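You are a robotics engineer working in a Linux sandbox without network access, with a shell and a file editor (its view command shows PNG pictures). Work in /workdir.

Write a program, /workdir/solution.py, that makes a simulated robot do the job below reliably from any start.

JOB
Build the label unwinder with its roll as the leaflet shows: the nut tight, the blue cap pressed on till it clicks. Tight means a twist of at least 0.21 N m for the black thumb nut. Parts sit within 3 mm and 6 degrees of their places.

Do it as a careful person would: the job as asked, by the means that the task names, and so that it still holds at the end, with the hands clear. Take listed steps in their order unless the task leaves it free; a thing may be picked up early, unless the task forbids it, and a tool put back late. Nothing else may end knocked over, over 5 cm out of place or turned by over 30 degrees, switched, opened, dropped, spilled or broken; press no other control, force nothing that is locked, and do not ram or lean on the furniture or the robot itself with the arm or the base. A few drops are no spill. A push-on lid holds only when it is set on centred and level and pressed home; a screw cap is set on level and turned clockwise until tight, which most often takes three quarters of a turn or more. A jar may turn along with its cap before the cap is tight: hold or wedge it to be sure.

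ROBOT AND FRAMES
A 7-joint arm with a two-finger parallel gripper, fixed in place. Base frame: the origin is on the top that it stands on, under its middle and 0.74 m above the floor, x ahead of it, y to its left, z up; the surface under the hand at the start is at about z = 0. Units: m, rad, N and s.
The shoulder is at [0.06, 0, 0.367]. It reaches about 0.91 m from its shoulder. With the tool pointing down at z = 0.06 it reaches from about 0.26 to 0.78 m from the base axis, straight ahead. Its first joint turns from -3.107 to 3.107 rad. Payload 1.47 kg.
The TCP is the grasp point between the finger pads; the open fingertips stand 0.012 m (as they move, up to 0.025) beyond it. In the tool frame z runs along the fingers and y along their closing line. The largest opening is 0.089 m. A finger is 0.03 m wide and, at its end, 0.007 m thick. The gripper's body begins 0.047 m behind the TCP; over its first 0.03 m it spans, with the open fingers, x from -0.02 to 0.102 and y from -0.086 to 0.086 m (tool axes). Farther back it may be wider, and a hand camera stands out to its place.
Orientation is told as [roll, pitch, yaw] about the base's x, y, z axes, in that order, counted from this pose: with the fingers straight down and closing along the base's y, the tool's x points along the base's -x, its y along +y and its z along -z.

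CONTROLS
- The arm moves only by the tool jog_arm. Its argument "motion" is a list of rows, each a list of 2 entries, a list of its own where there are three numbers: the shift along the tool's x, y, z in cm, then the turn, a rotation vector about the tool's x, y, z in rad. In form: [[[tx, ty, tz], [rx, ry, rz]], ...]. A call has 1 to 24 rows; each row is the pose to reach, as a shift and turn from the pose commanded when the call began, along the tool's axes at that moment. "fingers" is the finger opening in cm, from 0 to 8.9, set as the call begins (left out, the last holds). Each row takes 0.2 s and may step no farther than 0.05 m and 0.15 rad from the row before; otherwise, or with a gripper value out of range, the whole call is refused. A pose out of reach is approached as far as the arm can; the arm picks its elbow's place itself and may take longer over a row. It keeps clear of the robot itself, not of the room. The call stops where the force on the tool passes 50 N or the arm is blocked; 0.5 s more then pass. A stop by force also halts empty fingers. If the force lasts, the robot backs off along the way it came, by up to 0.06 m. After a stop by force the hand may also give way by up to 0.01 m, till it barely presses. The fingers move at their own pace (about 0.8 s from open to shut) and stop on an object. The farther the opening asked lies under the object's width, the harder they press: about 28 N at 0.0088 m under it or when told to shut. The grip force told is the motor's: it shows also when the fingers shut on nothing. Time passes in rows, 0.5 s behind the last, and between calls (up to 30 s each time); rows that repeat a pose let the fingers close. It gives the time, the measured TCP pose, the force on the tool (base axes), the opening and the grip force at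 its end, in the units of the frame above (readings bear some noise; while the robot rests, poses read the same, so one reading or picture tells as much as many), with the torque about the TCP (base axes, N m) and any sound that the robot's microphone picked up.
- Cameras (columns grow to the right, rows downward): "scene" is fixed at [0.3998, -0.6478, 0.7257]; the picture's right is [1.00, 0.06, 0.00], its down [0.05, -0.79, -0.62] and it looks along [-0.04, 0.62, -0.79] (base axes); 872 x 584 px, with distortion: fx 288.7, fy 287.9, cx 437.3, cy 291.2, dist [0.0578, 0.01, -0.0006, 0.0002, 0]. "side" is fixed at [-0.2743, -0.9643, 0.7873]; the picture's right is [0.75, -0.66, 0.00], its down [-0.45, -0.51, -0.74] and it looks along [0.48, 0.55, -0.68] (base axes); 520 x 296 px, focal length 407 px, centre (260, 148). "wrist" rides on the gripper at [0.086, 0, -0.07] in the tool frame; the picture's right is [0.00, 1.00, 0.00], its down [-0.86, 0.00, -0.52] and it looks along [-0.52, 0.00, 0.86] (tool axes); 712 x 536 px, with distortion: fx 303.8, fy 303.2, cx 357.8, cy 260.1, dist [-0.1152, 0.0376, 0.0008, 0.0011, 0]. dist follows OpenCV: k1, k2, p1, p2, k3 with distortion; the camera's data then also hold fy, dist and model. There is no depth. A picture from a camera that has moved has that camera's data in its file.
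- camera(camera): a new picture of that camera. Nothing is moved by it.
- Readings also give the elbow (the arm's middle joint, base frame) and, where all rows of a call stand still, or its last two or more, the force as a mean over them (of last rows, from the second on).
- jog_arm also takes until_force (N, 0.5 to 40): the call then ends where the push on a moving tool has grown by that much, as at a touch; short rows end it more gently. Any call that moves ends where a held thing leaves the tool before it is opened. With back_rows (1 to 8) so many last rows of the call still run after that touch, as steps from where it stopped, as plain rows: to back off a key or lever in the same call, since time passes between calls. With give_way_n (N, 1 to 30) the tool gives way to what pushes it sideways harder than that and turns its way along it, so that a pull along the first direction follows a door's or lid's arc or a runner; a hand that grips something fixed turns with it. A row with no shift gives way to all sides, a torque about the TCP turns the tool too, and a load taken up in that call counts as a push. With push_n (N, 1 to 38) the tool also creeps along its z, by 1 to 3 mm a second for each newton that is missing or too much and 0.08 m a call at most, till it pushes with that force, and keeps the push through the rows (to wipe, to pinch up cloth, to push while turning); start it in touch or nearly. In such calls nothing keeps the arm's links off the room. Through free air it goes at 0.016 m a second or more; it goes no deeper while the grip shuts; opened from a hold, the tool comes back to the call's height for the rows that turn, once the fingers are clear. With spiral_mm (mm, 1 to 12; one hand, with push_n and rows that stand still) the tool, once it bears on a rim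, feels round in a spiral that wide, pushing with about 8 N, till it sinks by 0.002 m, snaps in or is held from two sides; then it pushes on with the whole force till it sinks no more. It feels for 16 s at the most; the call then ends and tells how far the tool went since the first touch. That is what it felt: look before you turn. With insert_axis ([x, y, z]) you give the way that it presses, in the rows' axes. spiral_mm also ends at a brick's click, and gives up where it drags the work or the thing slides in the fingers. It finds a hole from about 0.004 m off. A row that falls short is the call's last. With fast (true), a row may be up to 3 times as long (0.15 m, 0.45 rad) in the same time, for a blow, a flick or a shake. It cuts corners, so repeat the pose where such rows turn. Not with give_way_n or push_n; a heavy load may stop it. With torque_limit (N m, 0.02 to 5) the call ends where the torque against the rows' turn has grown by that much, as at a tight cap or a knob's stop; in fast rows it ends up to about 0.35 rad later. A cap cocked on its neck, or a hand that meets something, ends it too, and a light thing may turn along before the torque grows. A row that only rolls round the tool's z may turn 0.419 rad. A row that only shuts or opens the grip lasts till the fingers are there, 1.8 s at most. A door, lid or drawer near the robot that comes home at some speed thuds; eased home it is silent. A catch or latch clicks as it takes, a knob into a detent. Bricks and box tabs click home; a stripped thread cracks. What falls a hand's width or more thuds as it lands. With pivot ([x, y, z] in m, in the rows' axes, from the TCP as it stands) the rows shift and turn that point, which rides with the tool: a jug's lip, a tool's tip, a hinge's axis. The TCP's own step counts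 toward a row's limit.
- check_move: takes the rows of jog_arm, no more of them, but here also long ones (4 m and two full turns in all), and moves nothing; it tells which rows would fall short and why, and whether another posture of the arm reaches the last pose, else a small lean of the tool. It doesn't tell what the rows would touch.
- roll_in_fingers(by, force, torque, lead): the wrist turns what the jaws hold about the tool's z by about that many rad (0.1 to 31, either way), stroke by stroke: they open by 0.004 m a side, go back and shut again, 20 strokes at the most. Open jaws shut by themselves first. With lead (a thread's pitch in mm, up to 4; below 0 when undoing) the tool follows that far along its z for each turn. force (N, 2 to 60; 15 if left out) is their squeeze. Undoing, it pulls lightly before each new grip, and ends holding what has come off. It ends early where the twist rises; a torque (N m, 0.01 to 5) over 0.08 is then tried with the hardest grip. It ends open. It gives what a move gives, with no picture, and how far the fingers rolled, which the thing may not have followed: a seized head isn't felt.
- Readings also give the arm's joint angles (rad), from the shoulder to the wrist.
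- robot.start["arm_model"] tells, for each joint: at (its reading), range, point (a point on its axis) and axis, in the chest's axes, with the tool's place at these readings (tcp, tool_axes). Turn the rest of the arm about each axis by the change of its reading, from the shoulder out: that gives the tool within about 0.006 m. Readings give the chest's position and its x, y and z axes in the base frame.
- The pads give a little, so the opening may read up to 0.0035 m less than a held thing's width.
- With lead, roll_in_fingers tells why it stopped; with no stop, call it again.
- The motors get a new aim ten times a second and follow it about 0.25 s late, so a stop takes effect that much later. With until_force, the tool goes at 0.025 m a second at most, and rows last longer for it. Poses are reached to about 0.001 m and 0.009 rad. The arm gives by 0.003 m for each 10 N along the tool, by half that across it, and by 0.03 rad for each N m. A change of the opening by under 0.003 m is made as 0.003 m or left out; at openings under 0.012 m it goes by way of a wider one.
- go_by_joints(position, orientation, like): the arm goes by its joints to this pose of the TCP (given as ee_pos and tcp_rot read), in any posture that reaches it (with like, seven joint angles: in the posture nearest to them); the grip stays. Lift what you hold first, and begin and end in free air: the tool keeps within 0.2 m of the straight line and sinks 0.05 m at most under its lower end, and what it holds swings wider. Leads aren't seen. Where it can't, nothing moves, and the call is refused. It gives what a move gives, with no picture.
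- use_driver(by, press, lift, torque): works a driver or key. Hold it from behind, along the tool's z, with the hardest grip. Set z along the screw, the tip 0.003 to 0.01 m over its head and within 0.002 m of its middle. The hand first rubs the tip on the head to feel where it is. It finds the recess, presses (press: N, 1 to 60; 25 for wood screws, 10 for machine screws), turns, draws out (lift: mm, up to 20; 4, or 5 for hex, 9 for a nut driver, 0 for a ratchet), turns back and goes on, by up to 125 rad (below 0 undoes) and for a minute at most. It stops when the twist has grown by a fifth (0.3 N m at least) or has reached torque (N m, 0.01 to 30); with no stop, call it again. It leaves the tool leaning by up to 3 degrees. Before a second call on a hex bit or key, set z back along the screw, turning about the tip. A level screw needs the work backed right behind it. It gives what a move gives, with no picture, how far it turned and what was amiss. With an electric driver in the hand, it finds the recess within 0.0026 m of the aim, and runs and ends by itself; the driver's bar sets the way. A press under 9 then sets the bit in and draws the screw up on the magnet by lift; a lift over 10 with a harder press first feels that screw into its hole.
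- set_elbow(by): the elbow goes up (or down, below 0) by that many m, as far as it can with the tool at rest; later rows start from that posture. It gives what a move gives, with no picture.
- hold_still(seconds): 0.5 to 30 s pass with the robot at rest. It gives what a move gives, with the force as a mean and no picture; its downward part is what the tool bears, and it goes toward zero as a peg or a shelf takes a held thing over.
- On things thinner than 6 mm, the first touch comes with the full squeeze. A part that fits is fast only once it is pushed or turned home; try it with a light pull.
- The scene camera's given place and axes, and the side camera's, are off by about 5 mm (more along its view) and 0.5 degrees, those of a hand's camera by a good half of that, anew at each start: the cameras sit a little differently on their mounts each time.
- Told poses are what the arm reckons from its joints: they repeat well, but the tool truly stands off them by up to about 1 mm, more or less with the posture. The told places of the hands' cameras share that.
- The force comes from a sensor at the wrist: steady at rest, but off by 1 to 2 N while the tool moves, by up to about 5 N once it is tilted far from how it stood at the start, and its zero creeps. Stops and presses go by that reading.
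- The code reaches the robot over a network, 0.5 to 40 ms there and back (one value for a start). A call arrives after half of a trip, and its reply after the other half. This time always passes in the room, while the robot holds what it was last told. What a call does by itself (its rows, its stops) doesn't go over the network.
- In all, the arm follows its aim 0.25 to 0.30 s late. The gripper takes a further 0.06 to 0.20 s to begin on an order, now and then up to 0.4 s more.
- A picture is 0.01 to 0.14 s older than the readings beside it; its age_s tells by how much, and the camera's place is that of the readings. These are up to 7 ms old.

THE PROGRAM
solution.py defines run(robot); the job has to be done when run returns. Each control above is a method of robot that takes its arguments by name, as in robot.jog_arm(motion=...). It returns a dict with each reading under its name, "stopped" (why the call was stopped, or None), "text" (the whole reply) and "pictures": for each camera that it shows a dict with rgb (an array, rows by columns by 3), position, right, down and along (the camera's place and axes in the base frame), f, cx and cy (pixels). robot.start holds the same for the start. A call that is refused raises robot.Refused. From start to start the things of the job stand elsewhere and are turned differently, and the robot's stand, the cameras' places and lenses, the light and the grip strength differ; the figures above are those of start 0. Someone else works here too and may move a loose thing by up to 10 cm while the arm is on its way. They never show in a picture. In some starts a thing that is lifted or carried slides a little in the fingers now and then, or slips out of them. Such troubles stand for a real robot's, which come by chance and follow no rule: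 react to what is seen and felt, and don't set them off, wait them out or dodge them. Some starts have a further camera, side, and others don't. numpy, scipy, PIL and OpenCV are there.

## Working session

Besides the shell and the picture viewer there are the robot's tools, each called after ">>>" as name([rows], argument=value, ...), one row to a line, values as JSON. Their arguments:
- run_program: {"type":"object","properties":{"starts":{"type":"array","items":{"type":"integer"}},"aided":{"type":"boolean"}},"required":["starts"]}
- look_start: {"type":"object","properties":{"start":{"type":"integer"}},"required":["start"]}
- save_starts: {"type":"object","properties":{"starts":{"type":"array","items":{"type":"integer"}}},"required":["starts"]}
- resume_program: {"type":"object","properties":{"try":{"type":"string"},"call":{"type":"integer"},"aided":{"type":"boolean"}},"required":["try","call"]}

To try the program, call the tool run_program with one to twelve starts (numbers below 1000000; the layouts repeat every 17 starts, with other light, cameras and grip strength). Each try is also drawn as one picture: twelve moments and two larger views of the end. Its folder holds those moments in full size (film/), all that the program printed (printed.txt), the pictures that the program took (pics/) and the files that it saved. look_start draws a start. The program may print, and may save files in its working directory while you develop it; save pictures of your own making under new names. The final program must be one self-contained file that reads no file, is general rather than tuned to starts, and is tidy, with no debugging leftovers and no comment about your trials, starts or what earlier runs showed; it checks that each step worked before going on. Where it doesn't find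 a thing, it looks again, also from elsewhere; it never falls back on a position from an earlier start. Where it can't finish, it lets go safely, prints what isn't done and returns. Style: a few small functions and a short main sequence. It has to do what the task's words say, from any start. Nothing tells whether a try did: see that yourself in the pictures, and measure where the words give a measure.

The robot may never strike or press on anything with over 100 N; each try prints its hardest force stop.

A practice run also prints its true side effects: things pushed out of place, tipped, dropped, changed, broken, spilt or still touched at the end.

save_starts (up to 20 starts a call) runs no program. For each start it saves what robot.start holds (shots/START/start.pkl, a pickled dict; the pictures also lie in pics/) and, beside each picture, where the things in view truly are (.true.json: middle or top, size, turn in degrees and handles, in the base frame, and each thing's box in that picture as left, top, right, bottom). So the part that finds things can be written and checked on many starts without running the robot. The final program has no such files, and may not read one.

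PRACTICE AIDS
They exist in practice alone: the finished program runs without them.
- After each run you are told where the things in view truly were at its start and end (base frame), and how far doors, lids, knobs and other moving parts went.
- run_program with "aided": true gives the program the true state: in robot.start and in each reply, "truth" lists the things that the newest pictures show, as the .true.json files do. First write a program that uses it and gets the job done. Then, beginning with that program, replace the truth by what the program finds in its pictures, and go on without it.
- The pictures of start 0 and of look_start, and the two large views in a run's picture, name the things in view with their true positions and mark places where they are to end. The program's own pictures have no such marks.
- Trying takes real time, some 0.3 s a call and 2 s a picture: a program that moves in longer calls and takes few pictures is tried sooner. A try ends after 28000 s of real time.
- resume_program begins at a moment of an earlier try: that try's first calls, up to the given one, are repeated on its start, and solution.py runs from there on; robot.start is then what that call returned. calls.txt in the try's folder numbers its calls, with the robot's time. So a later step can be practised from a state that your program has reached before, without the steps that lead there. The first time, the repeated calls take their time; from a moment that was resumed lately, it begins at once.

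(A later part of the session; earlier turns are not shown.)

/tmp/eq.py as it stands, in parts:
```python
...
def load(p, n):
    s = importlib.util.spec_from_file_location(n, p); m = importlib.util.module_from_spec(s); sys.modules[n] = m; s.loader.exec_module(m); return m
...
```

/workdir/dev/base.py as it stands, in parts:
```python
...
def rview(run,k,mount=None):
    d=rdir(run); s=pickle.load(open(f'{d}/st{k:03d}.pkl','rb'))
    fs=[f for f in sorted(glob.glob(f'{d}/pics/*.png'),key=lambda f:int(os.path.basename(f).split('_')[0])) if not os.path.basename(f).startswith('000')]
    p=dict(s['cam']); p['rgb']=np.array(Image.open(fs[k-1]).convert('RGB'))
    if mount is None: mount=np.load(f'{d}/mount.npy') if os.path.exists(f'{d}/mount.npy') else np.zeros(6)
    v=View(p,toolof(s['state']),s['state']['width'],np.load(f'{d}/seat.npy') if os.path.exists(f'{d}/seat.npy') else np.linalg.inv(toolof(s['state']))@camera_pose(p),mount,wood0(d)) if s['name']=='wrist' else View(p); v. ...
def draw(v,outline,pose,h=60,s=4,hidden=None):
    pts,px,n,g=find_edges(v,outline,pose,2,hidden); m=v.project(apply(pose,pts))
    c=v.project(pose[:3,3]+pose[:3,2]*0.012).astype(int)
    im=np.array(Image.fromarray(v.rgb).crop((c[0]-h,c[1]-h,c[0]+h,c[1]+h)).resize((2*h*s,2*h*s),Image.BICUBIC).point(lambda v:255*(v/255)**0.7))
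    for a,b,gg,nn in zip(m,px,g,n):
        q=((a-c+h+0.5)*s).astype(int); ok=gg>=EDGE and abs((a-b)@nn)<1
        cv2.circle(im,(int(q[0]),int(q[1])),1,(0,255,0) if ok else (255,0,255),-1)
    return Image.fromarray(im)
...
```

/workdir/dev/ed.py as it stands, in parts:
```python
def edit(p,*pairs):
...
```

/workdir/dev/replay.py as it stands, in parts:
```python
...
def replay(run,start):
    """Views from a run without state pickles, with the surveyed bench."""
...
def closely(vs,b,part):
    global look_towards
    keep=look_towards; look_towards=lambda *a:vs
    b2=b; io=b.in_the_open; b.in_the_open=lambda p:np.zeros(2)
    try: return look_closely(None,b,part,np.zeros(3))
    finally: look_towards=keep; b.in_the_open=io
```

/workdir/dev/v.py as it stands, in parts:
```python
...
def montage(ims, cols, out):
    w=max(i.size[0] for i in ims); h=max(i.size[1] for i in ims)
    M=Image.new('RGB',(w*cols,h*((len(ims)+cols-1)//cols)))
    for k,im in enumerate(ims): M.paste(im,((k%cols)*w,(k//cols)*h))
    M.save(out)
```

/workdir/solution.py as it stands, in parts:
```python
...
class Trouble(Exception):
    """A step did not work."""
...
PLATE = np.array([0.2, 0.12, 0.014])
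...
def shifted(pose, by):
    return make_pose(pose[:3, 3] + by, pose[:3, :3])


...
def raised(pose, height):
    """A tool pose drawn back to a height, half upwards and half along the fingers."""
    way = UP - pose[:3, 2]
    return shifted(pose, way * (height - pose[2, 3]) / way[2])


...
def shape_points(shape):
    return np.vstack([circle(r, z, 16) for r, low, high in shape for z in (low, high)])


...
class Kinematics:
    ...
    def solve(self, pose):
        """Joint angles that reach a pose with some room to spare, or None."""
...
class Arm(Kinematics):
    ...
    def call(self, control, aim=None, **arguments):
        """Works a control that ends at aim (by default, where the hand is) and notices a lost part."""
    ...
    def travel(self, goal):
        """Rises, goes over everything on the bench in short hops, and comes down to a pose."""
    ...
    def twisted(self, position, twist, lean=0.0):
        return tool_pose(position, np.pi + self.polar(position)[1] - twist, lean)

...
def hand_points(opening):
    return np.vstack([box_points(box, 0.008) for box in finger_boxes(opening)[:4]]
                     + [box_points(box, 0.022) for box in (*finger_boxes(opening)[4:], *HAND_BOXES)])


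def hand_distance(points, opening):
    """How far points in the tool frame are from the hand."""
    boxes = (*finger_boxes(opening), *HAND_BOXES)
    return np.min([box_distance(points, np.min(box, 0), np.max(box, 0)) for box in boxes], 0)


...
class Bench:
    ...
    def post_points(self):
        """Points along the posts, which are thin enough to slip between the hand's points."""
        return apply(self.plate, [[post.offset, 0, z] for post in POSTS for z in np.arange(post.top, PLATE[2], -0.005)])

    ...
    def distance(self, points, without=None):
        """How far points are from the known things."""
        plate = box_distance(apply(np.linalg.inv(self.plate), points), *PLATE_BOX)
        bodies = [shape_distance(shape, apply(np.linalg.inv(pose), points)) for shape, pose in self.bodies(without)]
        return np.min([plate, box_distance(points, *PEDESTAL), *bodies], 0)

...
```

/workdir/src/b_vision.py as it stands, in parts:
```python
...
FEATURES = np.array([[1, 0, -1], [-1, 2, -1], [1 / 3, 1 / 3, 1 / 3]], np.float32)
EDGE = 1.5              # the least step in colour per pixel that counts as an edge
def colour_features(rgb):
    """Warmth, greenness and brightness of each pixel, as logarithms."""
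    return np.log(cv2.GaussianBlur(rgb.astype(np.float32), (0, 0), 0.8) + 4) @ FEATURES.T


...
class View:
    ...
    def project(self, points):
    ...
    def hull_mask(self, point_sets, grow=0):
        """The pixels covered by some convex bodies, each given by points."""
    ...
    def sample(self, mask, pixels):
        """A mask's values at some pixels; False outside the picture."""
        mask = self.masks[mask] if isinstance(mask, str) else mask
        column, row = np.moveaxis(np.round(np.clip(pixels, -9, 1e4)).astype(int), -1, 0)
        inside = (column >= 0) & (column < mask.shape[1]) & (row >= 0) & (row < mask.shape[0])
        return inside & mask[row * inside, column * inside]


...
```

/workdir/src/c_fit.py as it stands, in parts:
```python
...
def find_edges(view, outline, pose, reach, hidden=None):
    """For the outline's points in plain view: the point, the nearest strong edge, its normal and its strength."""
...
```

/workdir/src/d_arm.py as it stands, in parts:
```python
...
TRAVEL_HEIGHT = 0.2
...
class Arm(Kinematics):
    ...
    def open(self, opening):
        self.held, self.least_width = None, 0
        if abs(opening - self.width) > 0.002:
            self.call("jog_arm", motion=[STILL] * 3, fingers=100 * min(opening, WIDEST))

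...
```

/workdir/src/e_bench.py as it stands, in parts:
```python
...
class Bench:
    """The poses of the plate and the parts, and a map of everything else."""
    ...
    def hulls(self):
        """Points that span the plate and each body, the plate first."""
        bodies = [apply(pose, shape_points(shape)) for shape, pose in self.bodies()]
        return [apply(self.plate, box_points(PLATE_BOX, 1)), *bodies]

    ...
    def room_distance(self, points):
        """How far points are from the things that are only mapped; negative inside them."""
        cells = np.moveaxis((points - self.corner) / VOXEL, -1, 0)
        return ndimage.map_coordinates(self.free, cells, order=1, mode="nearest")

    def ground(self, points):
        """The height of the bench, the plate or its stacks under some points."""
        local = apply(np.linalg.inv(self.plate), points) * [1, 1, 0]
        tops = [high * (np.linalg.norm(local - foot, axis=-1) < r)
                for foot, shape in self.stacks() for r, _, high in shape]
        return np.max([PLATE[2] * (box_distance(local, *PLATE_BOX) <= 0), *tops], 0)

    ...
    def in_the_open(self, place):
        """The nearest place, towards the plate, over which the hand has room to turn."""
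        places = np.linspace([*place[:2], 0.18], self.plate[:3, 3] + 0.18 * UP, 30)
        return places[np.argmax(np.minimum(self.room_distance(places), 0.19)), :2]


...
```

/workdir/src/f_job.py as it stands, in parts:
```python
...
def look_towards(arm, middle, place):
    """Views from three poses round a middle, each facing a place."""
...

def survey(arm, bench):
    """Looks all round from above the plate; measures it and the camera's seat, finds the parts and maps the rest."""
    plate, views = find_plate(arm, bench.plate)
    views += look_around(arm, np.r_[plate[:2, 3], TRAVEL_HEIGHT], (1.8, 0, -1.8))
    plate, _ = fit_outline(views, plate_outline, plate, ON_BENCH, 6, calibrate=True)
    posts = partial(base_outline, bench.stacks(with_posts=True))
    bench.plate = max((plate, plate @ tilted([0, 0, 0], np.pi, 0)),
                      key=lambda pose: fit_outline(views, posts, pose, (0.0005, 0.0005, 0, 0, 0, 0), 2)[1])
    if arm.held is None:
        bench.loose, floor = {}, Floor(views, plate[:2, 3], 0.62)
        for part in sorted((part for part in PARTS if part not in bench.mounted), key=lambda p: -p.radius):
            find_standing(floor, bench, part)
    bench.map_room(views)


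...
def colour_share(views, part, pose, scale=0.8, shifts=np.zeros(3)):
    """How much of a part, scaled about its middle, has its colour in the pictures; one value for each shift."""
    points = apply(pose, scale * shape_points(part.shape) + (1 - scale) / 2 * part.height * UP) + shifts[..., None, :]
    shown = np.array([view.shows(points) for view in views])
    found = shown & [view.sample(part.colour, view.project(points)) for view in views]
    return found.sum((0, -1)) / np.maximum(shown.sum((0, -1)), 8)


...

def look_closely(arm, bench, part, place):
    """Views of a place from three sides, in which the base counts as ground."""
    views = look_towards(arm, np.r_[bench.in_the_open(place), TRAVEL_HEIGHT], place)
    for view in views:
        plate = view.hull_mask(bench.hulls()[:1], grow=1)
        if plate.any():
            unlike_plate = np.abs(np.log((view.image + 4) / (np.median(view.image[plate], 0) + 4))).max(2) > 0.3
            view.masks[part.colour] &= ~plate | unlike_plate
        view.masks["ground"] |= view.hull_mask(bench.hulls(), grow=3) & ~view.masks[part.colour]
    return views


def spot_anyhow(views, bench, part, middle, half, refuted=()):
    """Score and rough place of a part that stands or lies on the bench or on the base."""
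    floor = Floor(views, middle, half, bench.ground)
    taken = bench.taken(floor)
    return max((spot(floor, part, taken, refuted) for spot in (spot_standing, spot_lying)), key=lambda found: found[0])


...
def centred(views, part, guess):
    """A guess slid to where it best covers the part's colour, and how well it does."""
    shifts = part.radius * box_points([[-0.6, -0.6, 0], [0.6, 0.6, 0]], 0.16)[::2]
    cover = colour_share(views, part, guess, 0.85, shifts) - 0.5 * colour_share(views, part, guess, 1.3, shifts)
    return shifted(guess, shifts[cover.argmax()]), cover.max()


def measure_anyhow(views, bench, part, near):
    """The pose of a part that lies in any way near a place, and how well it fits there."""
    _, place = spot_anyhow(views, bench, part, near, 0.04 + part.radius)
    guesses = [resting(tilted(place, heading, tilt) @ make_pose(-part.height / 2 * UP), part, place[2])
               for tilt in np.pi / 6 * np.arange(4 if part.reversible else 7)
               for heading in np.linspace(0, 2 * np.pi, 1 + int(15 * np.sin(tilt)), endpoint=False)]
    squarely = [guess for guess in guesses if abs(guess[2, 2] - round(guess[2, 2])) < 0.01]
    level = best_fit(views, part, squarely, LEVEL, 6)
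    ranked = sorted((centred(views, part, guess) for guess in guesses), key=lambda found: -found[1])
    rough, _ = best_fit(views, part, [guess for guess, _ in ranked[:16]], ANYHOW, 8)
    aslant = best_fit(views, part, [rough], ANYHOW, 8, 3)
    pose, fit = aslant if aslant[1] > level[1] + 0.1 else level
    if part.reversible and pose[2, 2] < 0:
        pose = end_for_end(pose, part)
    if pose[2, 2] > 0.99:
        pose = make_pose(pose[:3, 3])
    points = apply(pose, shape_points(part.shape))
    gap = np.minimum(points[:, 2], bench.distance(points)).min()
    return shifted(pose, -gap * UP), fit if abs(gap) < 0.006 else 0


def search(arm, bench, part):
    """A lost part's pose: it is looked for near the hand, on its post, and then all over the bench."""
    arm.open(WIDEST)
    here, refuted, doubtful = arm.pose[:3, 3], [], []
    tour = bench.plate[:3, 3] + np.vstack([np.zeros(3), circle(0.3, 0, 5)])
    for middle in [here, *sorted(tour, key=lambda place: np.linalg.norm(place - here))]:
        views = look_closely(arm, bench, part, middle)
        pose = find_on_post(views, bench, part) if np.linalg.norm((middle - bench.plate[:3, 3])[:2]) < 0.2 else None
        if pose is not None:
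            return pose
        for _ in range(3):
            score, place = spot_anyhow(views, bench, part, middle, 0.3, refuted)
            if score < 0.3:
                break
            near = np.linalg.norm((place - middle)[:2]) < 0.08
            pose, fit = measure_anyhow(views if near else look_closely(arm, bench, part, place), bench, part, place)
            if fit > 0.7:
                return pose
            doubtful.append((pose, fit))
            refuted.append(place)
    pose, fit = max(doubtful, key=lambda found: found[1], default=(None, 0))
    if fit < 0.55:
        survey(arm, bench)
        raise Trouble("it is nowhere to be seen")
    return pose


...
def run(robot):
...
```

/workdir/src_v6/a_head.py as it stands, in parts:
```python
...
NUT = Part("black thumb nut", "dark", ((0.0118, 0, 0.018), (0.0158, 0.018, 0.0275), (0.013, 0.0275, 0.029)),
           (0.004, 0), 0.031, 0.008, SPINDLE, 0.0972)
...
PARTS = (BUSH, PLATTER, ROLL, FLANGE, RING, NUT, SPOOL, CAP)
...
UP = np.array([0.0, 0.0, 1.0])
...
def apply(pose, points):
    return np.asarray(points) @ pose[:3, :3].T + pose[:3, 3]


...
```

```bash
cd /workdir; cat > dev/nutcases.py <<'EOF'
exec(open('dev/replay.py').read())
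def nutcases():
    arm,b,view=replay('033_start1019',1019)
    for p in PARTS[:5]: b.loose.pop(p); b.mounted[p]=p.seat
    b.loose.pop(NUT)
    for k in (32,35,38,50,65,90): yield f'1019/{k}',[view(k+i) for i in range(3)],b,np.array([0.236,-0.4935,0.0285]),0
    N={p.name:p for p in PARTS}
    for f in sorted(glob.glob('runs/*/look*.pkl')):
        L=pickle.load(open(f,'rb')); run=f.split('/')[1]
        if 'nut' not in L['part']: continue
        tr=[t for k in L['pics'] for t in (pickle.load(open(f'runs/{run}/st{k:03d}.pkl','rb'))['truth'] or []) if 'nut' in t['name']]
        if len(tr)<2 or np.linalg.norm(np.array(tr[0]['centre'])-tr[-1]['centre'])>0.002: continue
        t=np.array(tr[-1]['centre'])
        if t[2]<0.02 or np.linalg.norm((t-L['middle'])[:2])>0.15: continue
        bb=Bench(); bb.plate=L['plate']; bb.loose={N[n]:v for n,v in L['loose'].items()}; bb.mounted={N[n]:v for n,v in L['mounted'].items()}
        yield f'{run}/{L["pics"][0]}',[rview(run,i) for i in L['pics']],bb,t,tr[-1]['tilt']
EOF
cat > /tmp/r4.py <<'EOF'
exec(open('dev/nutcases.py').read())
data=[]
for name,vs,b,t,tilt in nutcases():
    print(name,end=' ')
    for v in vs:
        H=b.hulls(); plate=v.hull_mask(H[:1],grow=1)
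        if plate.sum()<500: continue
        f=colour_features(v.image); rel=f-np.median(f[plate],0)
        bare=ndimage.binary_erosion(plate,iterations=4)&~v.hull_mask(H[1:],grow=3)&v.masks['seen']
        ball=lambda r:v.hull_mask([t+r*np.array([p/np.linalg.norm(p) for p in np.random.default_rng(0).normal(size=(200,3))])])
        i,o=ball(0.0115)&bare,~ball(0.023)&bare&ball(0.06)
        if i.sum()>50 and o.sum()>50: data.append((rel[i],rel[o],v.masks['dark'][i],v.masks['dark'][o]))
print(len(data))
print('old',np.mean([((np.abs(a[:,2])>0.3)&da).mean() for a,b,da,db in data]),np.mean([((np.abs(b[:,2])>0.3)&db).mean() for a,b,da,db in data]))
for k in (0,0.05,0.1,0.15,0.2,0.3):
    for th in (0.05,0.07,0.09,0.11,0.14):
        tp=[((a[:,0]-k*a[:,2]>th)&da).mean() for a,b,da,db in data]; fp=[((b[:,0]-k*b[:,2]>th)&db).mean() for a,b,da,db in data]
        print(k,th,f'tp {np.mean(tp):.2f} (min {np.min(tp):.2f}) fp {np.mean(fp):.2f} (max {np.max(fp):.2f})')
EOF
python3 /tmp/r4.py
```

```text
1019/32 1019/35 1019/38 1019/50 1019/65 1019/90 019_start16/40 019_start16/43 020_start4/61 020_start4/73 023_start12/61 023_start12/65 35
old 0.7062808568048862 0.2447215571554748
0 0.05 tp 0.60 (min 0.00) fp 0.02 (max 0.06)
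0 0.07 tp 0.47 (min 0.00) fp 0.02 (max 0.06)
0 0.09 tp 0.30 (min 0.00) fp 0.02 (max 0.05)
0 0.11 tp 0.19 (min 0.00) fp 0.01 (max 0.05)
0 0.14 tp 0.10 (min 0.00) fp 0.01 (max 0.04)
0.05 0.05 tp 0.72 (min 0.02) fp 0.02 (max 0.06)
0.05 0.07 tp 0.65 (min 0.00) fp 0.02 (max 0.06)
0.05 0.09 tp 0.48 (min 0.00) fp 0.02 (max 0.05)
0.05 0.11 tp 0.28 (min 0.00) fp 0.02 (max 0.05)
0.05 0.14 tp 0.15 (min 0.00) fp 0.01 (max 0.04)
0.1 0.05 tp 0.84 (min 0.12) fp 0.03 (max 0.06)
0.1 0.07 tp 0.75 (min 0.04) fp 0.02 (max 0.06)
0.1 0.09 tp 0.65 (min 0.01) fp 0.02 (max 0.06)
0.1 0.11 tp 0.47 (min 0.00) fp 0.02 (max 0.05)
0.1 0.14 tp 0.23 (min 0.00) fp 0.01 (max 0.05)
0.15 0.05 tp 0.94 (min 0.47) fp 0.03 (max 0.07)
0.15 0.07 tp 0.89 (min 0.23) fp 0.03 (max 0.07)
0.15 0.09 tp 0.76 (min 0.11) fp 0.02 (max 0.06)
0.15 0.11 tp 0.64 (min 0.03) fp 0.02 (max 0.06)
0.15 0.14 tp 0.35 (min 0.00) fp 0.02 (max 0.06)
0.2 0.05 tp 0.96 (min 0.78) fp 0.05 (max 0.13)
0.2 0.07 tp 0.94 (min 0.51) fp 0.03 (max 0.09)
0.2 0.09 tp 0.89 (min 0.33) fp 0.03 (max 0.07)
0.2 0.11 tp 0.77 (min 0.19) fp 0.02 (max 0.07)
0.2 0.14 tp 0.53 (min 0.02) fp 0.02 (max 0.06)
0.3 0.05 tp 0.96 (min 0.80) fp 0.11 (max 0.29)
0.3 0.07 tp 0.96 (min 0.80) fp 0.09 (max 0.25)
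0.3 0.09 tp 0.95 (min 0.74) fp 0.07 (max 0.20)
0.3 0.11 tp 0.90 (min 0.55) fp 0.05 (max 0.13)
0.3 0.14 tp 0.78 (min 0.37) fp 0.03 (max 0.09)
```

```bash
cd /workdir; sed -i 's/f=colour_features(v.image); rel=f-np.median(f\[plate\],0)/f=colour_features(v.image); own=plate\&~v.hull_mask(H[1:])\&v.masks["seen"]\n        if own.sum()<500: continue\n        rel=f-np.median(f[own],0)/; s/for k in (0,0.05,0.1,0.15,0.2,0.3)/for k in (0.1,0.15,0.2,0.25)/' /tmp/r4.py; python3 /tmp/r4.py
```

```text
1019/32 1019/35 1019/38 1019/50 1019/65 1019/90 019_start16/40 019_start16/43 020_start4/61 020_start4/73 023_start12/61 023_start12/65 35
old 0.633857888646132 0.2073355462715097
0.1 0.05 tp 0.96 (min 0.80) fp 0.05 (max 0.11)
0.1 0.07 tp 0.96 (min 0.80) fp 0.04 (max 0.10)
0.1 0.09 tp 0.96 (min 0.80) fp 0.04 (max 0.09)
0.1 0.11 tp 0.93 (min 0.53) fp 0.03 (max 0.08)
0.1 0.14 tp 0.78 (min 0.05) fp 0.03 (max 0.07)
0.15 0.05 tp 0.96 (min 0.80) fp 0.06 (max 0.11)
0.15 0.07 tp 0.96 (min 0.80) fp 0.05 (max 0.10)
0.15 0.09 tp 0.96 (min 0.80) fp 0.04 (max 0.09)
0.15 0.11 tp 0.96 (min 0.80) fp 0.03 (max 0.08)
0.15 0.14 tp 0.87 (min 0.29) fp 0.03 (max 0.07)
0.2 0.05 tp 0.96 (min 0.80) fp 0.10 (max 0.27)
0.2 0.07 tp 0.96 (min 0.80) fp 0.07 (max 0.14)
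0.2 0.09 tp 0.96 (min 0.80) fp 0.05 (max 0.09)
0.2 0.11 tp 0.96 (min 0.80) fp 0.04 (max 0.08)
0.2 0.14 tp 0.92 (min 0.56) fp 0.03 (max 0.07)
0.25 0.05 tp 0.96 (min 0.80) fp 0.15 (max 0.35)
0.25 0.07 tp 0.96 (min 0.80) fp 0.11 (max 0.29)
0.25 0.09 tp 0.96 (min 0.80) fp 0.08 (max 0.20)
0.25 0.11 tp 0.96 (min 0.80) fp 0.06 (max 0.11)
0.25 0.14 tp 0.93 (min 0.64) fp 0.04 (max 0.08)
```

```bash
cd /workdir; rm -rf src_v7; cp -r src src_v7; cat > /tmp/e1.py <<'EOF'
exec(open('dev/ed.py').read())
edit('src/f_job.py',
(("def look_closely(", "def spot_anyhow("),
'''def plate_pixels(view, bench, part):
    """The pixels that show the plate rather than a part on it; the plate's shadows are bluer than a black part."""
    plate, *bodies = bench.hulls()
    region = view.hull_mask([plate], grow=1)
    bare = region & ~view.hull_mask(bodies) & view.masks["seen"]
    if not bare.any():
        return bare
    ratios = np.log((view.image + 4) / (np.median(view.image[bare], 0) + 4))
    warm, _, bright = np.moveaxis(ratios @ FEATURES.T, 2, 0)
    return region & (warm - 0.15 * bright < 0.09 if part.colour == "dark" else np.abs(ratios).max(2) < 0.3)


def look_closely(arm, bench, part, place):
    """Views of a place from three sides, in which the base counts as ground."""
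    views = look_towards(arm, np.r_[bench.in_the_open(place), TRAVEL_HEIGHT], place)
    for view in views:
        view.masks[part.colour] &= ~plate_pixels(view, bench, part)
        view.masks["ground"] |= view.hull_mask(bench.hulls(), grow=3) & ~view.masks[part.colour]
    return views


'''))
EOF
python3 /tmp/e1.py; cat > /tmp/r5.py <<'EOF'
exec(open('dev/nutcases.py').read())
for name,vs,b,t,tilt in nutcases():
    vs=closely(vs,b,NUT); s,pl=spot_anyhow(vs,b,NUT,vs[0].tool[:3,3],0.3); P,Q=measure_anyhow(vs,b,NUT,pl)
    print(name,'tilt',tilt,'spot',round(s,2),((pl-t)*1000).round()[:2],'-> err',((apply(P,NUT.height/2*UP)-t)*1000).round(1),'tilt',round(np.degrees(np.arccos(np.clip(P[2,2],-1,1)))),'Q',round(Q,2),'cover',round(centred(vs,NUT,P)[1],2))
EOF
python3 /tmp/r5.py
```

```text
1019/32 tilt 0 spot 0.84 [ 1. -2.] -> err [ 0.4 -0.5 -0. ] tilt 0 Q 0.67 cover 0.69
1019/35 tilt 0 spot 0.82 [ 2. -1.] -> err [ 0.5 -0.  -0. ] tilt 0 Q 0.65 cover 0.66
1019/38 tilt 0 spot 0.81 [ 1. -3.] -> err [-0.1 -1.2 -0. ] tilt 0 Q 0.64 cover 0.69
1019/50 tilt 0 spot 0.85 [-0. -2.] -> err [ 0.1 -0.6 -0. ] tilt 0 Q 0.71 cover 0.72
1019/65 tilt 0 spot 0.85 [ 3. -1.] -> err [ 0.4 -0.9 -0. ] tilt 0 Q 0.73 cover 0.69
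1019/90 tilt 0 spot 0.85 [ 2. -0.] -> err [ 0.7 -1.1 -0. ] tilt 0 Q 0.53 cover 0.72
019_start16/40 tilt 180 spot 0.76 [-1. -1.] -> err [ 0.3 -0.9 -0.5] tilt 180 Q 0.94 cover 0.76
019_start16/43 tilt 180 spot 0.69 [-2. -4.] -> err [-0.1 -0.5 -0.5] tilt 180 Q 0.85 cover 0.67
020_start4/61 tilt 77 spot 0.87 [-2. -0.] -> err [ 0.1 -1.   0.7] tilt 79 Q 0.73 cover 0.79
020_start4/73 tilt 77 spot 0.85 [-0.  0.] -> err [-0.7 -1.   0.7] tilt 78 Q 0.8 cover 0.77
023_start12/61 tilt 77 spot 0.88 [ 2. -0.] -> err [0.3 0.4 0.7] tilt 78 Q 0.87 cover 0.81
023_start12/65 tilt 77 spot 0.89 [ 1. -2.] -> err [ 0.6 -0.3  0.7] tilt 78 Q 0.73 cover 0.76
```

```bash
cd /workdir; cat > /tmp/r6.py <<'EOF'
exec(open('dev/nutcases.py').read())
ims=[]
for name,vs,b,t,tilt in list(nutcases())[:6]:
    vs=closely(vs,b,NUT); P,Q=measure_anyhow(vs,b,NUT,t)
    out=[]
    for v in vs:
        pts,px,n,g=find_edges(v,partial(part_outline,NUT),P,2); m=v.project(apply(P,pts)); e=((m-px)*n).sum(1)
        hid=v.sample(v.hull_mask(b.hulls()[1:],grow=1),m)
        out.append(f'n{len(g)} hid {hid.mean():.2f} weak {((g<EDGE)&~hid).mean():.2f} off {((g>=EDGE)&(np.abs(e)>=1)&~hid).mean():.2f} med {np.median(g):.1f}')
        ims.append(draw(v,partial(part_outline,NUT),P,36,4))
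    print(name,round(Q,2),' | '.join(out))
montage(ims,6,'/tmp/r6.png')
EOF
python3 /tmp/r6.py
```

```text
1019/32 0.65 n76 hid 0.21 weak 0.09 off 0.14 med 3.9 | n70 hid 0.11 weak 0.00 off 0.09 med 6.7 | n69 hid 0.00 weak 0.17 off 0.13 med 4.7
1019/35 0.67 n69 hid 0.00 weak 0.07 off 0.13 med 4.8 | n69 hid 0.01 weak 0.06 off 0.38 med 6.3 | n79 hid 0.35 weak 0.05 off 0.03 med 2.7
1019/38 0.65 n62 hid 0.00 weak 0.05 off 0.23 med 2.8 | n67 hid 0.00 weak 0.12 off 0.25 med 5.2 | n68 hid 0.00 weak 0.07 off 0.22 med 4.4
1019/50 0.72 n74 hid 0.19 weak 0.05 off 0.14 med 3.5 | n68 hid 0.09 weak 0.00 off 0.04 med 7.1 | n76 hid 0.00 weak 0.07 off 0.20 med 4.6
1019/65 0.72 n79 hid 0.32 weak 0.11 off 0.09 med 2.5 | n67 hid 0.00 weak 0.09 off 0.10 med 6.1 | n77 hid 0.00 weak 0.12 off 0.12 med 3.9
1019/90 0.54 n74 hid 0.22 weak 0.15 off 0.27 med 3.3 | n70 hid 0.10 weak 0.00 off 0.09 med 6.5 | n77 hid 0.00 weak 0.09 off 0.47 med 3.9
```

View /tmp/r6.png

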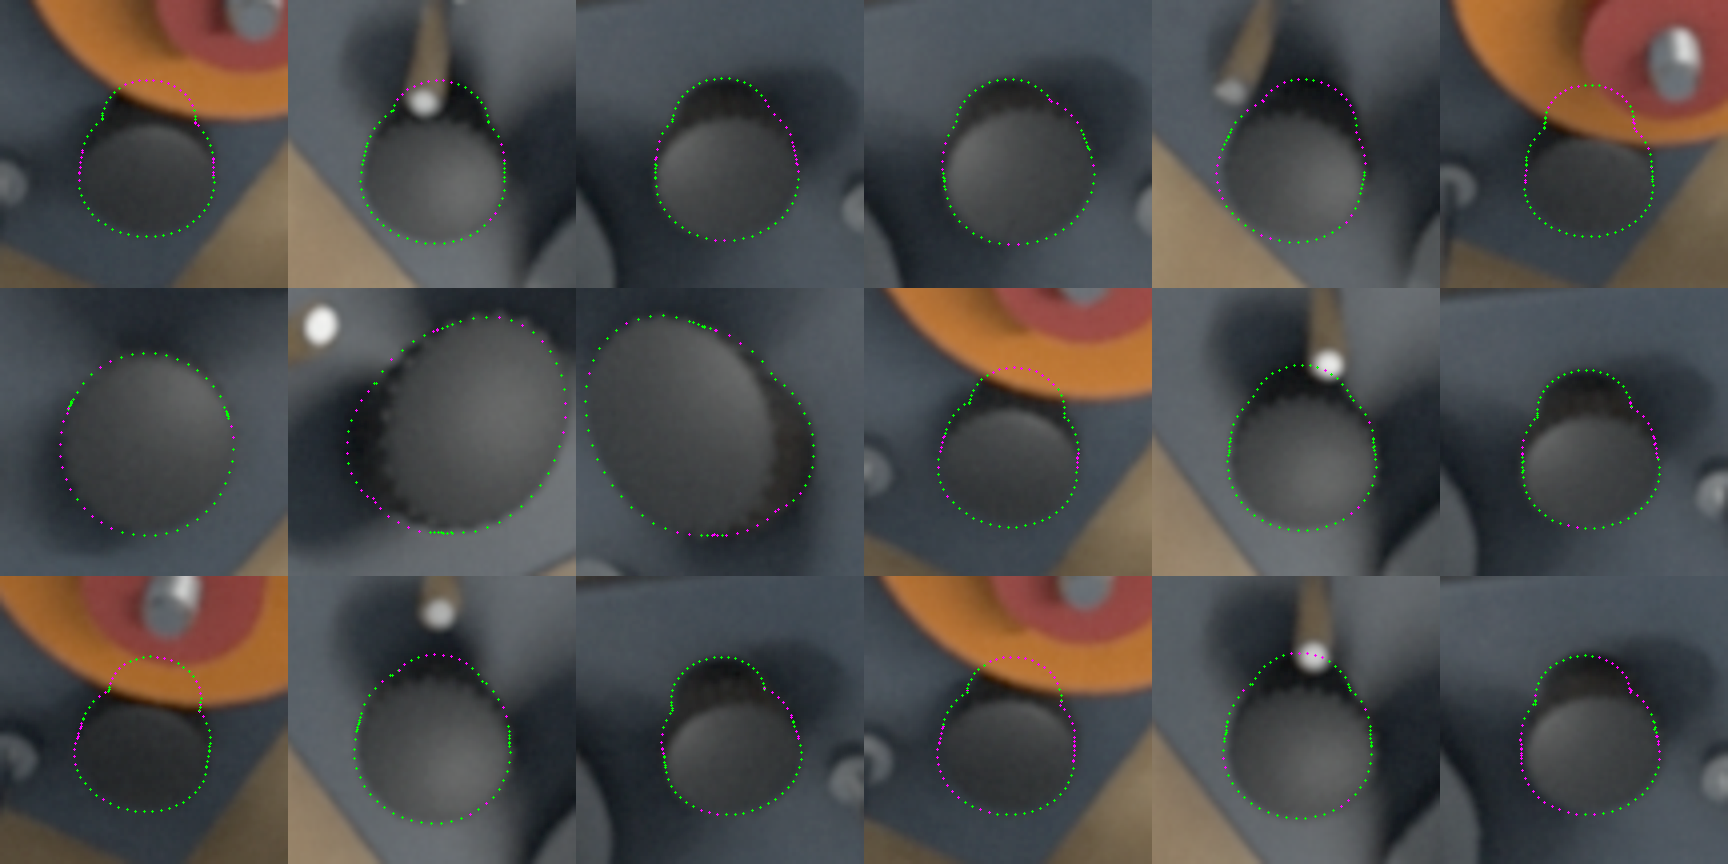

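```bash
cd /workdir; cat > dev/stats.py <<'EOF'
import os; os.environ['OMP_NUM_THREADS']='1'; os.environ['OPENBLAS_NUM_THREADS']='1'
exec(open('dev/replay.py').read()); cv2.setNumThreads(1)
half=int(sys.argv[1]); N={p.name:p for p in PARTS}; rows=[]
def go(name,vs,b,part,middle,t):
    vs=closely(vs,b,part); ref=[]
    for _ in range(3):
        s,pl=spot_anyhow(vs,b,part,middle,0.3,ref)
        if s<0.3: break
        ref.append(pl)
        if np.linalg.norm((pl-middle)[:2])>0.12: continue
        P,Q=measure_anyhow(vs,b,part,pl); err=np.linalg.norm(apply(P,part.height/2*UP)-t)
        ci,co=colour_share(vs,part,P,0.85),colour_share(vs,part,P,1.3)
        rows.append((name,part.name.split()[-1],s,Q,ci,co,err)); pickle.dump(rows,open(f'/tmp/stats{half}.pkl','wb'))
        if err<0.005: break
if half==0:
    arm,b,view=replay('033_start1019',1019)
    for p in PARTS[:5]: b.loose.pop(p); b.mounted[p]=p.seat
    b.loose.pop(NUT)
    for k in list(range(32,77,3))+list(range(78,110,3)):
        vs=[view(k+i) for i in range(3)]; m=np.mean([v.tool[:3,3] for v in vs],0); vs=closely(vs,b,NUT); ref=[]
        for _ in range(3):
            s,pl=spot_anyhow(vs,b,NUT,m,0.3,ref)
            if s<0.3: break
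            ref.append(pl); P,Q=measure_anyhow(vs,b,NUT,pl)
            rows.append((f'1019/{k} {P[:2,3].round(2)} room {b.room_distance(apply(P,NUT.height/2*UP)[None])[0]:.3f}','nut',s,Q,colour_share(vs,NUT,P,0.85),colour_share(vs,NUT,P,1.3),np.linalg.norm(apply(P,NUT.height/2*UP)-[0.236,-0.4935,0.0285])))
fs=sorted(glob.glob('runs/*/look*.pkl'))
for f in fs[half::2]:
    L=pickle.load(open(f,'rb')); run=f.split('/')[1]; part=N.get(L['part'])
    if part is None or int(run[:3])<19: continue
    tr=[t for k in L['pics'] for t in (pickle.load(open(f'runs/{run}/st{k:03d}.pkl','rb'))['truth'] or []) if part.name.split()[-1] in t['name']]
    if len(tr)<2 or np.linalg.norm(np.array(tr[0]['centre'])-tr[-1]['centre'])>0.002: continue
    b=Bench(); b.plate=L['plate']; b.loose={N[n]:v for n,v in L['loose'].items()}; b.mounted={N[n]:v for n,v in L['mounted'].items()}
    go(f'{run}/{L["pics"][0]}',[rview(run,i) for i in L['pics']],b,part,np.array(L['middle']),np.array(tr[-1]['centre']))
pickle.dump(rows,open(f'/tmp/stats{half}.pkl','wb')); print('done',len(rows))
EOF
(python3 dev/stats.py 0 > /tmp/s0.txt 2>&1 &) ; timeout 570 python3 dev/stats.py 1 > /tmp/s1.txt 2>&1; cat /tmp/s0.txt /tmp/s1.txt
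```

```text
done 166
```

```bash
cd /workdir; for i in $(seq 55); do grep -q "done\|Error" /tmp/s0.txt && break; sleep 10; done; cat /tmp/s0.txt; python3 - <<'EOF'
import pickle, numpy as np
R=[r for h in (0,1) for r in pickle.load(open(f'/tmp/stats{h}.pkl','rb'))]
T=[r for r in R if r[6]<0.005]; F=[r for r in R if r[6]>=0.005]
f=lambda r:f'{r[0]} {r[1]} spot {r[2]:.2f} Q {r[3]:.2f} in {r[4]:.2f} out {r[5]:.2f} err {r[6]*1000:.0f}'
print(len(T),len(F)); print('weakest true:')
for r in sorted(T,key=lambda r:r[3])[:22]: print(' ',f(r))
print('strongest false:')
for r in sorted(F,key=lambda r:-r[3])[:28]: print(' ',f(r))
print('true in-share pct',np.percentile([r[4] for r in T],[0,2,10,50]).round(2),'spot',np.percentile([r[2] for r in T],[0,2,10,50]).round(2))
EOF
```

```text
done 257
174 249
weakest true:
  1019/41 [ 0.24 -0.49] room 0.281 nut spot 0.86 Q 0.51 in 0.91 out 0.29 err 1
  1019/90 [ 0.24 -0.5 ] room 0.279 nut spot 0.85 Q 0.61 in 0.90 out 0.44 err 3
  1019/105 [ 0.24 -0.49] room 0.282 nut spot 0.83 Q 0.63 in 0.90 out 0.43 err 1
  1019/38 [ 0.24 -0.49] room 0.281 nut spot 0.82 Q 0.64 in 0.85 out 0.39 err 1
  1019/108 [ 0.24 -0.49] room 0.280 nut spot 0.83 Q 0.65 in 0.88 out 0.41 err 1
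  1019/32 [ 0.24 -0.49] room 0.281 nut spot 0.84 Q 0.66 in 0.91 out 0.45 err 1
  019_start2/88 cap spot 0.78 Q 0.67 in 0.71 out 0.20 err 2
  1019/35 [ 0.24 -0.49] room 0.281 nut spot 0.81 Q 0.67 in 0.87 out 0.42 err 1
  019_start2/84 cap spot 0.81 Q 0.68 in 0.77 out 0.21 err 1
  1019/87 [ 0.24 -0.49] room 0.281 nut spot 0.85 Q 0.70 in 0.92 out 0.31 err 1
  019_start2/80 cap spot 0.78 Q 0.71 in 0.78 out 0.22 err 1
  1019/99 [ 0.24 -0.49] room 0.281 nut spot 0.81 Q 0.71 in 0.86 out 0.38 err 1
  1019/62 [ 0.24 -0.49] room 0.278 nut spot 0.94 Q 0.72 in 0.98 out 0.33 err 5
  1019/53 [ 0.24 -0.49] room 0.281 nut spot 0.52 Q 0.72 in 0.61 out 0.29 err 0
  023_start12/65 nut spot 0.89 Q 0.72 in 1.00 out 0.49 err 1
  1019/50 [ 0.24 -0.49] room 0.281 nut spot 0.85 Q 0.73 in 0.94 out 0.44 err 1
  020_start9/17 platter spot 0.92 Q 0.73 in 0.96 out 0.46 err 1
  1019/65 [ 0.24 -0.49] room 0.281 nut spot 0.84 Q 0.73 in 0.90 out 0.42 err 1
  1019/56 [ 0.24 -0.49] room 0.281 nut spot 0.71 Q 0.73 in 0.77 out 0.42 err 0
  023_start6/137 cap spot 0.82 Q 0.74 in 0.84 out 0.22 err 0
  1019/102 [ 0.23 -0.49] room 0.282 nut spot 0.81 Q 0.74 in 0.90 out 0.45 err 1
  020_start4/61 nut spot 0.86 Q 0.74 in 0.99 out 0.43 err 1
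strongest false:
  023_start15/251 platter spot 0.39 Q 0.71 in 0.92 out 0.08 err 625
  023_start15/251 platter spot 0.39 Q 0.71 in 0.92 out 0.08 err 625
  1019/65 [ 0.26 -0.15] room -0.013 nut spot 0.35 Q 0.66 in 0.56 out 0.28 err 330
  023_start15/146 platter spot 0.40 Q 0.63 in 0.94 out 0.52 err 568
  1019/87 [ 0.35 -0.09] room -0.011 nut spot 0.46 Q 0.63 in 0.66 out 0.31 err 410
  1019/41 [ 0.35 -0.1 ] room -0.011 nut spot 0.47 Q 0.61 in 0.68 out 0.26 err 410
  023_start15/146 platter spot 0.39 Q 0.60 in 0.62 out 0.24 err 578
  023_start15/215 platter spot 0.50 Q 0.58 in 0.96 out 0.77 err 325
  023_start15/215 platter spot 0.48 Q 0.58 in 0.96 out 0.77 err 325
  023_start15/215 platter spot 0.44 Q 0.58 in 0.96 out 0.77 err 325
  023_start12/192 spool spot 0.52 Q 0.58 in 0.35 out 0.00 err 1070
  023_start15/116 platter spot 0.41 Q 0.57 in 0.88 out 0.49 err 618
  023_start15/287 platter spot 0.38 Q 0.56 in 0.84 out 0.26 err 615
  1019/87 [ 0.05 -0.09] room 0.001 nut spot 0.55 Q 0.56 in 1.00 out 0.40 err 438
  023_start15/152 platter spot 0.50 Q 0.56 in 0.96 out 0.67 err 323
  023_start15/152 platter spot 0.49 Q 0.56 in 0.96 out 0.67 err 323
  023_start15/152 platter spot 0.44 Q 0.56 in 0.96 out 0.67 err 323
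  023_start15/251 platter spot 0.39 Q 0.55 in 0.56 out 0.36 err 603
  023_start15/218 platter spot 0.50 Q 0.55 in 0.96 out 0.72 err 325
  023_start15/218 platter spot 0.48 Q 0.55 in 0.96 out 0.72 err 325
  023_start15/218 platter spot 0.44 Q 0.55 in 0.96 out 0.72 err 325
  023_start12/196 spool spot 0.50 Q 0.55 in 0.40 out 0.04 err 1070
  023_start12/199 spool spot 0.53 Q 0.55 in 0.35 out 0.00 err 1070
  023_start12/211 spool spot 0.51 Q 0.55 in 0.34 out 0.00 err 1069
  1019/41 [ 0.06 -0.08] room 0.011 nut spot 0.57 Q 0.54 in 0.81 out 0.36 err 436
  023_start15/26 platter spot 0.51 Q 0.54 in 0.95 out 0.45 err 320
  023_start15/26 platter spot 0.46 Q 0.54 in 0.95 out 0.45 err 320
  023_start12/215 spool spot 0.52 Q 0.53 in 0.43 out 0.09 err 1069
true in-share pct [0.55 0.6  0.68 0.92] spot [0.43 0.48 0.53 0.84]
```

```bash
cd /workdir; python3 - <<'EOF'
import pickle, numpy as np
R=[r for h in (0,1) for r in pickle.load(open(f'/tmp/stats{h}.pkl','rb'))]
T=[r for r in R if r[6]<0.005]; F=[r for r in R if r[6]>=0.005]
for w in (0,0.2,0.25,0.33,0.4,0.5):
    c=lambda r:(1-w)*r[3]+w*r[2] if r[3]>0 else 0
    print(w,'true',np.sort([c(r) for r in T])[:10].round(2),'false',np.sort([c(r) for r in F])[::-1][:10].round(2))
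w=0.3; c=lambda r:(1-w)*r[3]+w*r[2]
for r in sorted(F,key=lambda r:-c(r))[:8]: print(f'{r[0]} {r[1]} spot {r[2]:.2f} Q {r[3]:.2f} err {r[6]*1000:.0f}')
EOF
```

```text
0 true [0.51 0.61 0.63 0.64 0.65 0.66 0.67 0.67 0.68 0.7 ] false [0.71 0.71 0.66 0.63 0.63 0.62 0.6  0.58 0.58 0.58]
0.2 true [0.58 0.66 0.67 0.67 0.68 0.68 0.69 0.7  0.7  0.71] false [0.64 0.64 0.6  0.6  0.59 0.59 0.57 0.57 0.56 0.56]
0.25 true [0.6  0.67 0.67 0.68 0.68 0.69 0.7  0.71 0.71 0.72] false [0.63 0.63 0.59 0.58 0.58 0.57 0.56 0.56 0.56 0.56]
0.33 true [0.62 0.66 0.69 0.7  0.7  0.7  0.7  0.71 0.71 0.71] false [0.6  0.6  0.57 0.57 0.56 0.56 0.56 0.56 0.55 0.55]
0.4 true [0.64 0.65 0.68 0.69 0.69 0.7  0.7  0.71 0.71 0.71] false [0.58 0.58 0.56 0.56 0.56 0.55 0.55 0.55 0.54 0.54]
0.5 true [0.62 0.64 0.66 0.67 0.67 0.67 0.68 0.68 0.68 0.68] false [0.56 0.55 0.55 0.55 0.55 0.54 0.54 0.54 0.54 0.53]
023_start15/251 platter spot 0.39 Q 0.71 err 625
023_start15/251 platter spot 0.39 Q 0.71 err 625
1019/87 [ 0.35 -0.09] room -0.011 nut spot 0.46 Q 0.63 err 410
1019/41 [ 0.35 -0.1 ] room -0.011 nut spot 0.47 Q 0.61 err 410
1019/65 [ 0.26 -0.15] room -0.013 nut spot 0.35 Q 0.66 err 330
023_start15/146 platter spot 0.40 Q 0.63 err 568
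023_start12/192 spool spot 0.52 Q 0.58 err 1070
023_start15/215 platter spot 0.50 Q 0.58 err 325
```

```bash
cd /workdir; cat > /tmp/e2.py <<'EOF'
exec(open('dev/ed.py').read())
edit('src/f_job.py',
('''    """The pose of a part that lies in any way near a place, and how well it fits there."""
    _, place = spot_anyhow(''','''    """The pose of a part that lies in any way near a place, and how sure outline and colour make it."""
    score, place = spot_anyhow('''),
("""    return shifted(pose, -gap * UP), fit if abs(gap) < 0.006 else 0
""","""    return shifted(pose, -gap * UP), 0.6 * fit + 0.4 * score if abs(gap) < 0.006 else 0
"""),
(("            pose, fit = measure_anyhow(", "        survey(arm, bench)\n        raise Trouble(\"it is nowhere"),
"""            pose, sure = measure_anyhow(views if near else look_closely(arm, bench, part, place), bench, part, place)
            if sure > 0.66:
                return pose
            if bench.room_distance(apply(pose, [part.height / 2 * UP]))[0] > 0:
                doubtful.append((pose, sure))
            refuted.append(place)
    pose, sure = max(doubtful, key=lambda found: found[1], default=(None, 0))
    if sure < 0.55:
"""))
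EOF
python3 /tmp/e2.py; cat > dev/onplate.py <<'EOF'

# ---- deliberate release over the plate
_aim = aim_at_post; _dropped = set(); _rng = [None]
def aim_at_post(arm, bench, part):
    if _rng[0] is None: _rng[0] = np.random.default_rng(int(abs(bench.plate[0, 3]) * 1e6) + SEED)
    rng = _rng[0]
    if part in _dropped or part not in DROP: return _aim(arm, bench, part)
    _dropped.add(part)
    for _ in range(3000):
        xy = apply(bench.plate, [rng.uniform(0.0, 0.09), rng.uniform(-0.048, 0.048), 0])[:2]
        lean = rng.choice([0, 0, 0, 0, -0.7, -1.0])
        goal = arm.twisted(np.r_[xy, 0.19], rng.uniform(-2.5, 2.5), lean)
        goal = shifted(goal, np.r_[xy - apply(goal @ arm.held, part.height / 2 * UP)[:2], 0])
        low = shifted(goal, (PLATE[2] + rng.uniform(0.005, 0.03) - apply(goal @ arm.held, shape_points(part.shape))[:, 2].min()) * UP)
        ok = True
        for g in (low, shifted(low, 0.03 * UP), shifted(low, 0.06 * UP), raised(low, low[2, 3] + 0.03), raised(low, low[2, 3] + 0.06)):
            pts = np.vstack([apply(g, hand_points(arm.width + 0.01)), apply(g, hand_points(arm.width + 0.03)), apply(g @ arm.held, shape_points(part.shape))])
            ok = ok and bench.distance(pts).min() > 0.003 and hand_distance(apply(np.linalg.inv(g), bench.post_points()), arm.width + 0.03).min() > 0.008
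        if ok and arm.solve(low) is not None and arm.solve(raised(low, 0.2)) is not None: break
    else: return _aim(arm, bench, part)
    arm.travel(low); arm.open(arm.width + 0.012); arm.call('hold_still', seconds=1)
    print(f'DROP {part.name} lean {lean:.2f} at {arm.state["ee_pos"]}')
    raise Trouble('dropped')
EOF
./mk; { cat dev/onplate.py; echo "SEED = 0; DROP = (NUT, CAP)"; } >> solution.py; python3 -m py_compile solution.py; sed -n '/^def search/,/^# ---/p' src/f_job.py
```

```text
1538 solution.py
def search(arm, bench, part):
    """A lost part's pose: it is looked for near the hand, on its post, and then all over the bench."""
    arm.open(WIDEST)
    here, refuted, doubtful = arm.pose[:3, 3], [], []
    tour = bench.plate[:3, 3] + np.vstack([np.zeros(3), circle(0.3, 0, 5)])
    for middle in [here, *sorted(tour, key=lambda place: np.linalg.norm(place - here))]:
        views = look_closely(arm, bench, part, middle)
        pose = find_on_post(views, bench, part) if np.linalg.norm((middle - bench.plate[:3, 3])[:2]) < 0.2 else None
        if pose is not None:
            return pose
        for _ in range(3):
            score, place = spot_anyhow(views, bench, part, middle, 0.3, refuted)
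            if score < 0.3:
                break
            near = np.linalg.norm((place - middle)[:2]) < 0.08
            pose, sure = measure_anyhow(views if near else look_closely(arm, bench, part, place), bench, part, place)
            if sure > 0.66:
                return pose
            if bench.room_distance(apply(pose, [part.height / 2 * UP]))[0] > 0:
                doubtful.append((pose, sure))
            refuted.append(place)
    pose, sure = max(doubtful, key=lambda found: found[1], default=(None, 0))
    if sure < 0.55:
        survey(arm, bench)
        raise Trouble("it is nowhere to be seen")
    return pose


# ---------------------------------------------------------------- handling
```

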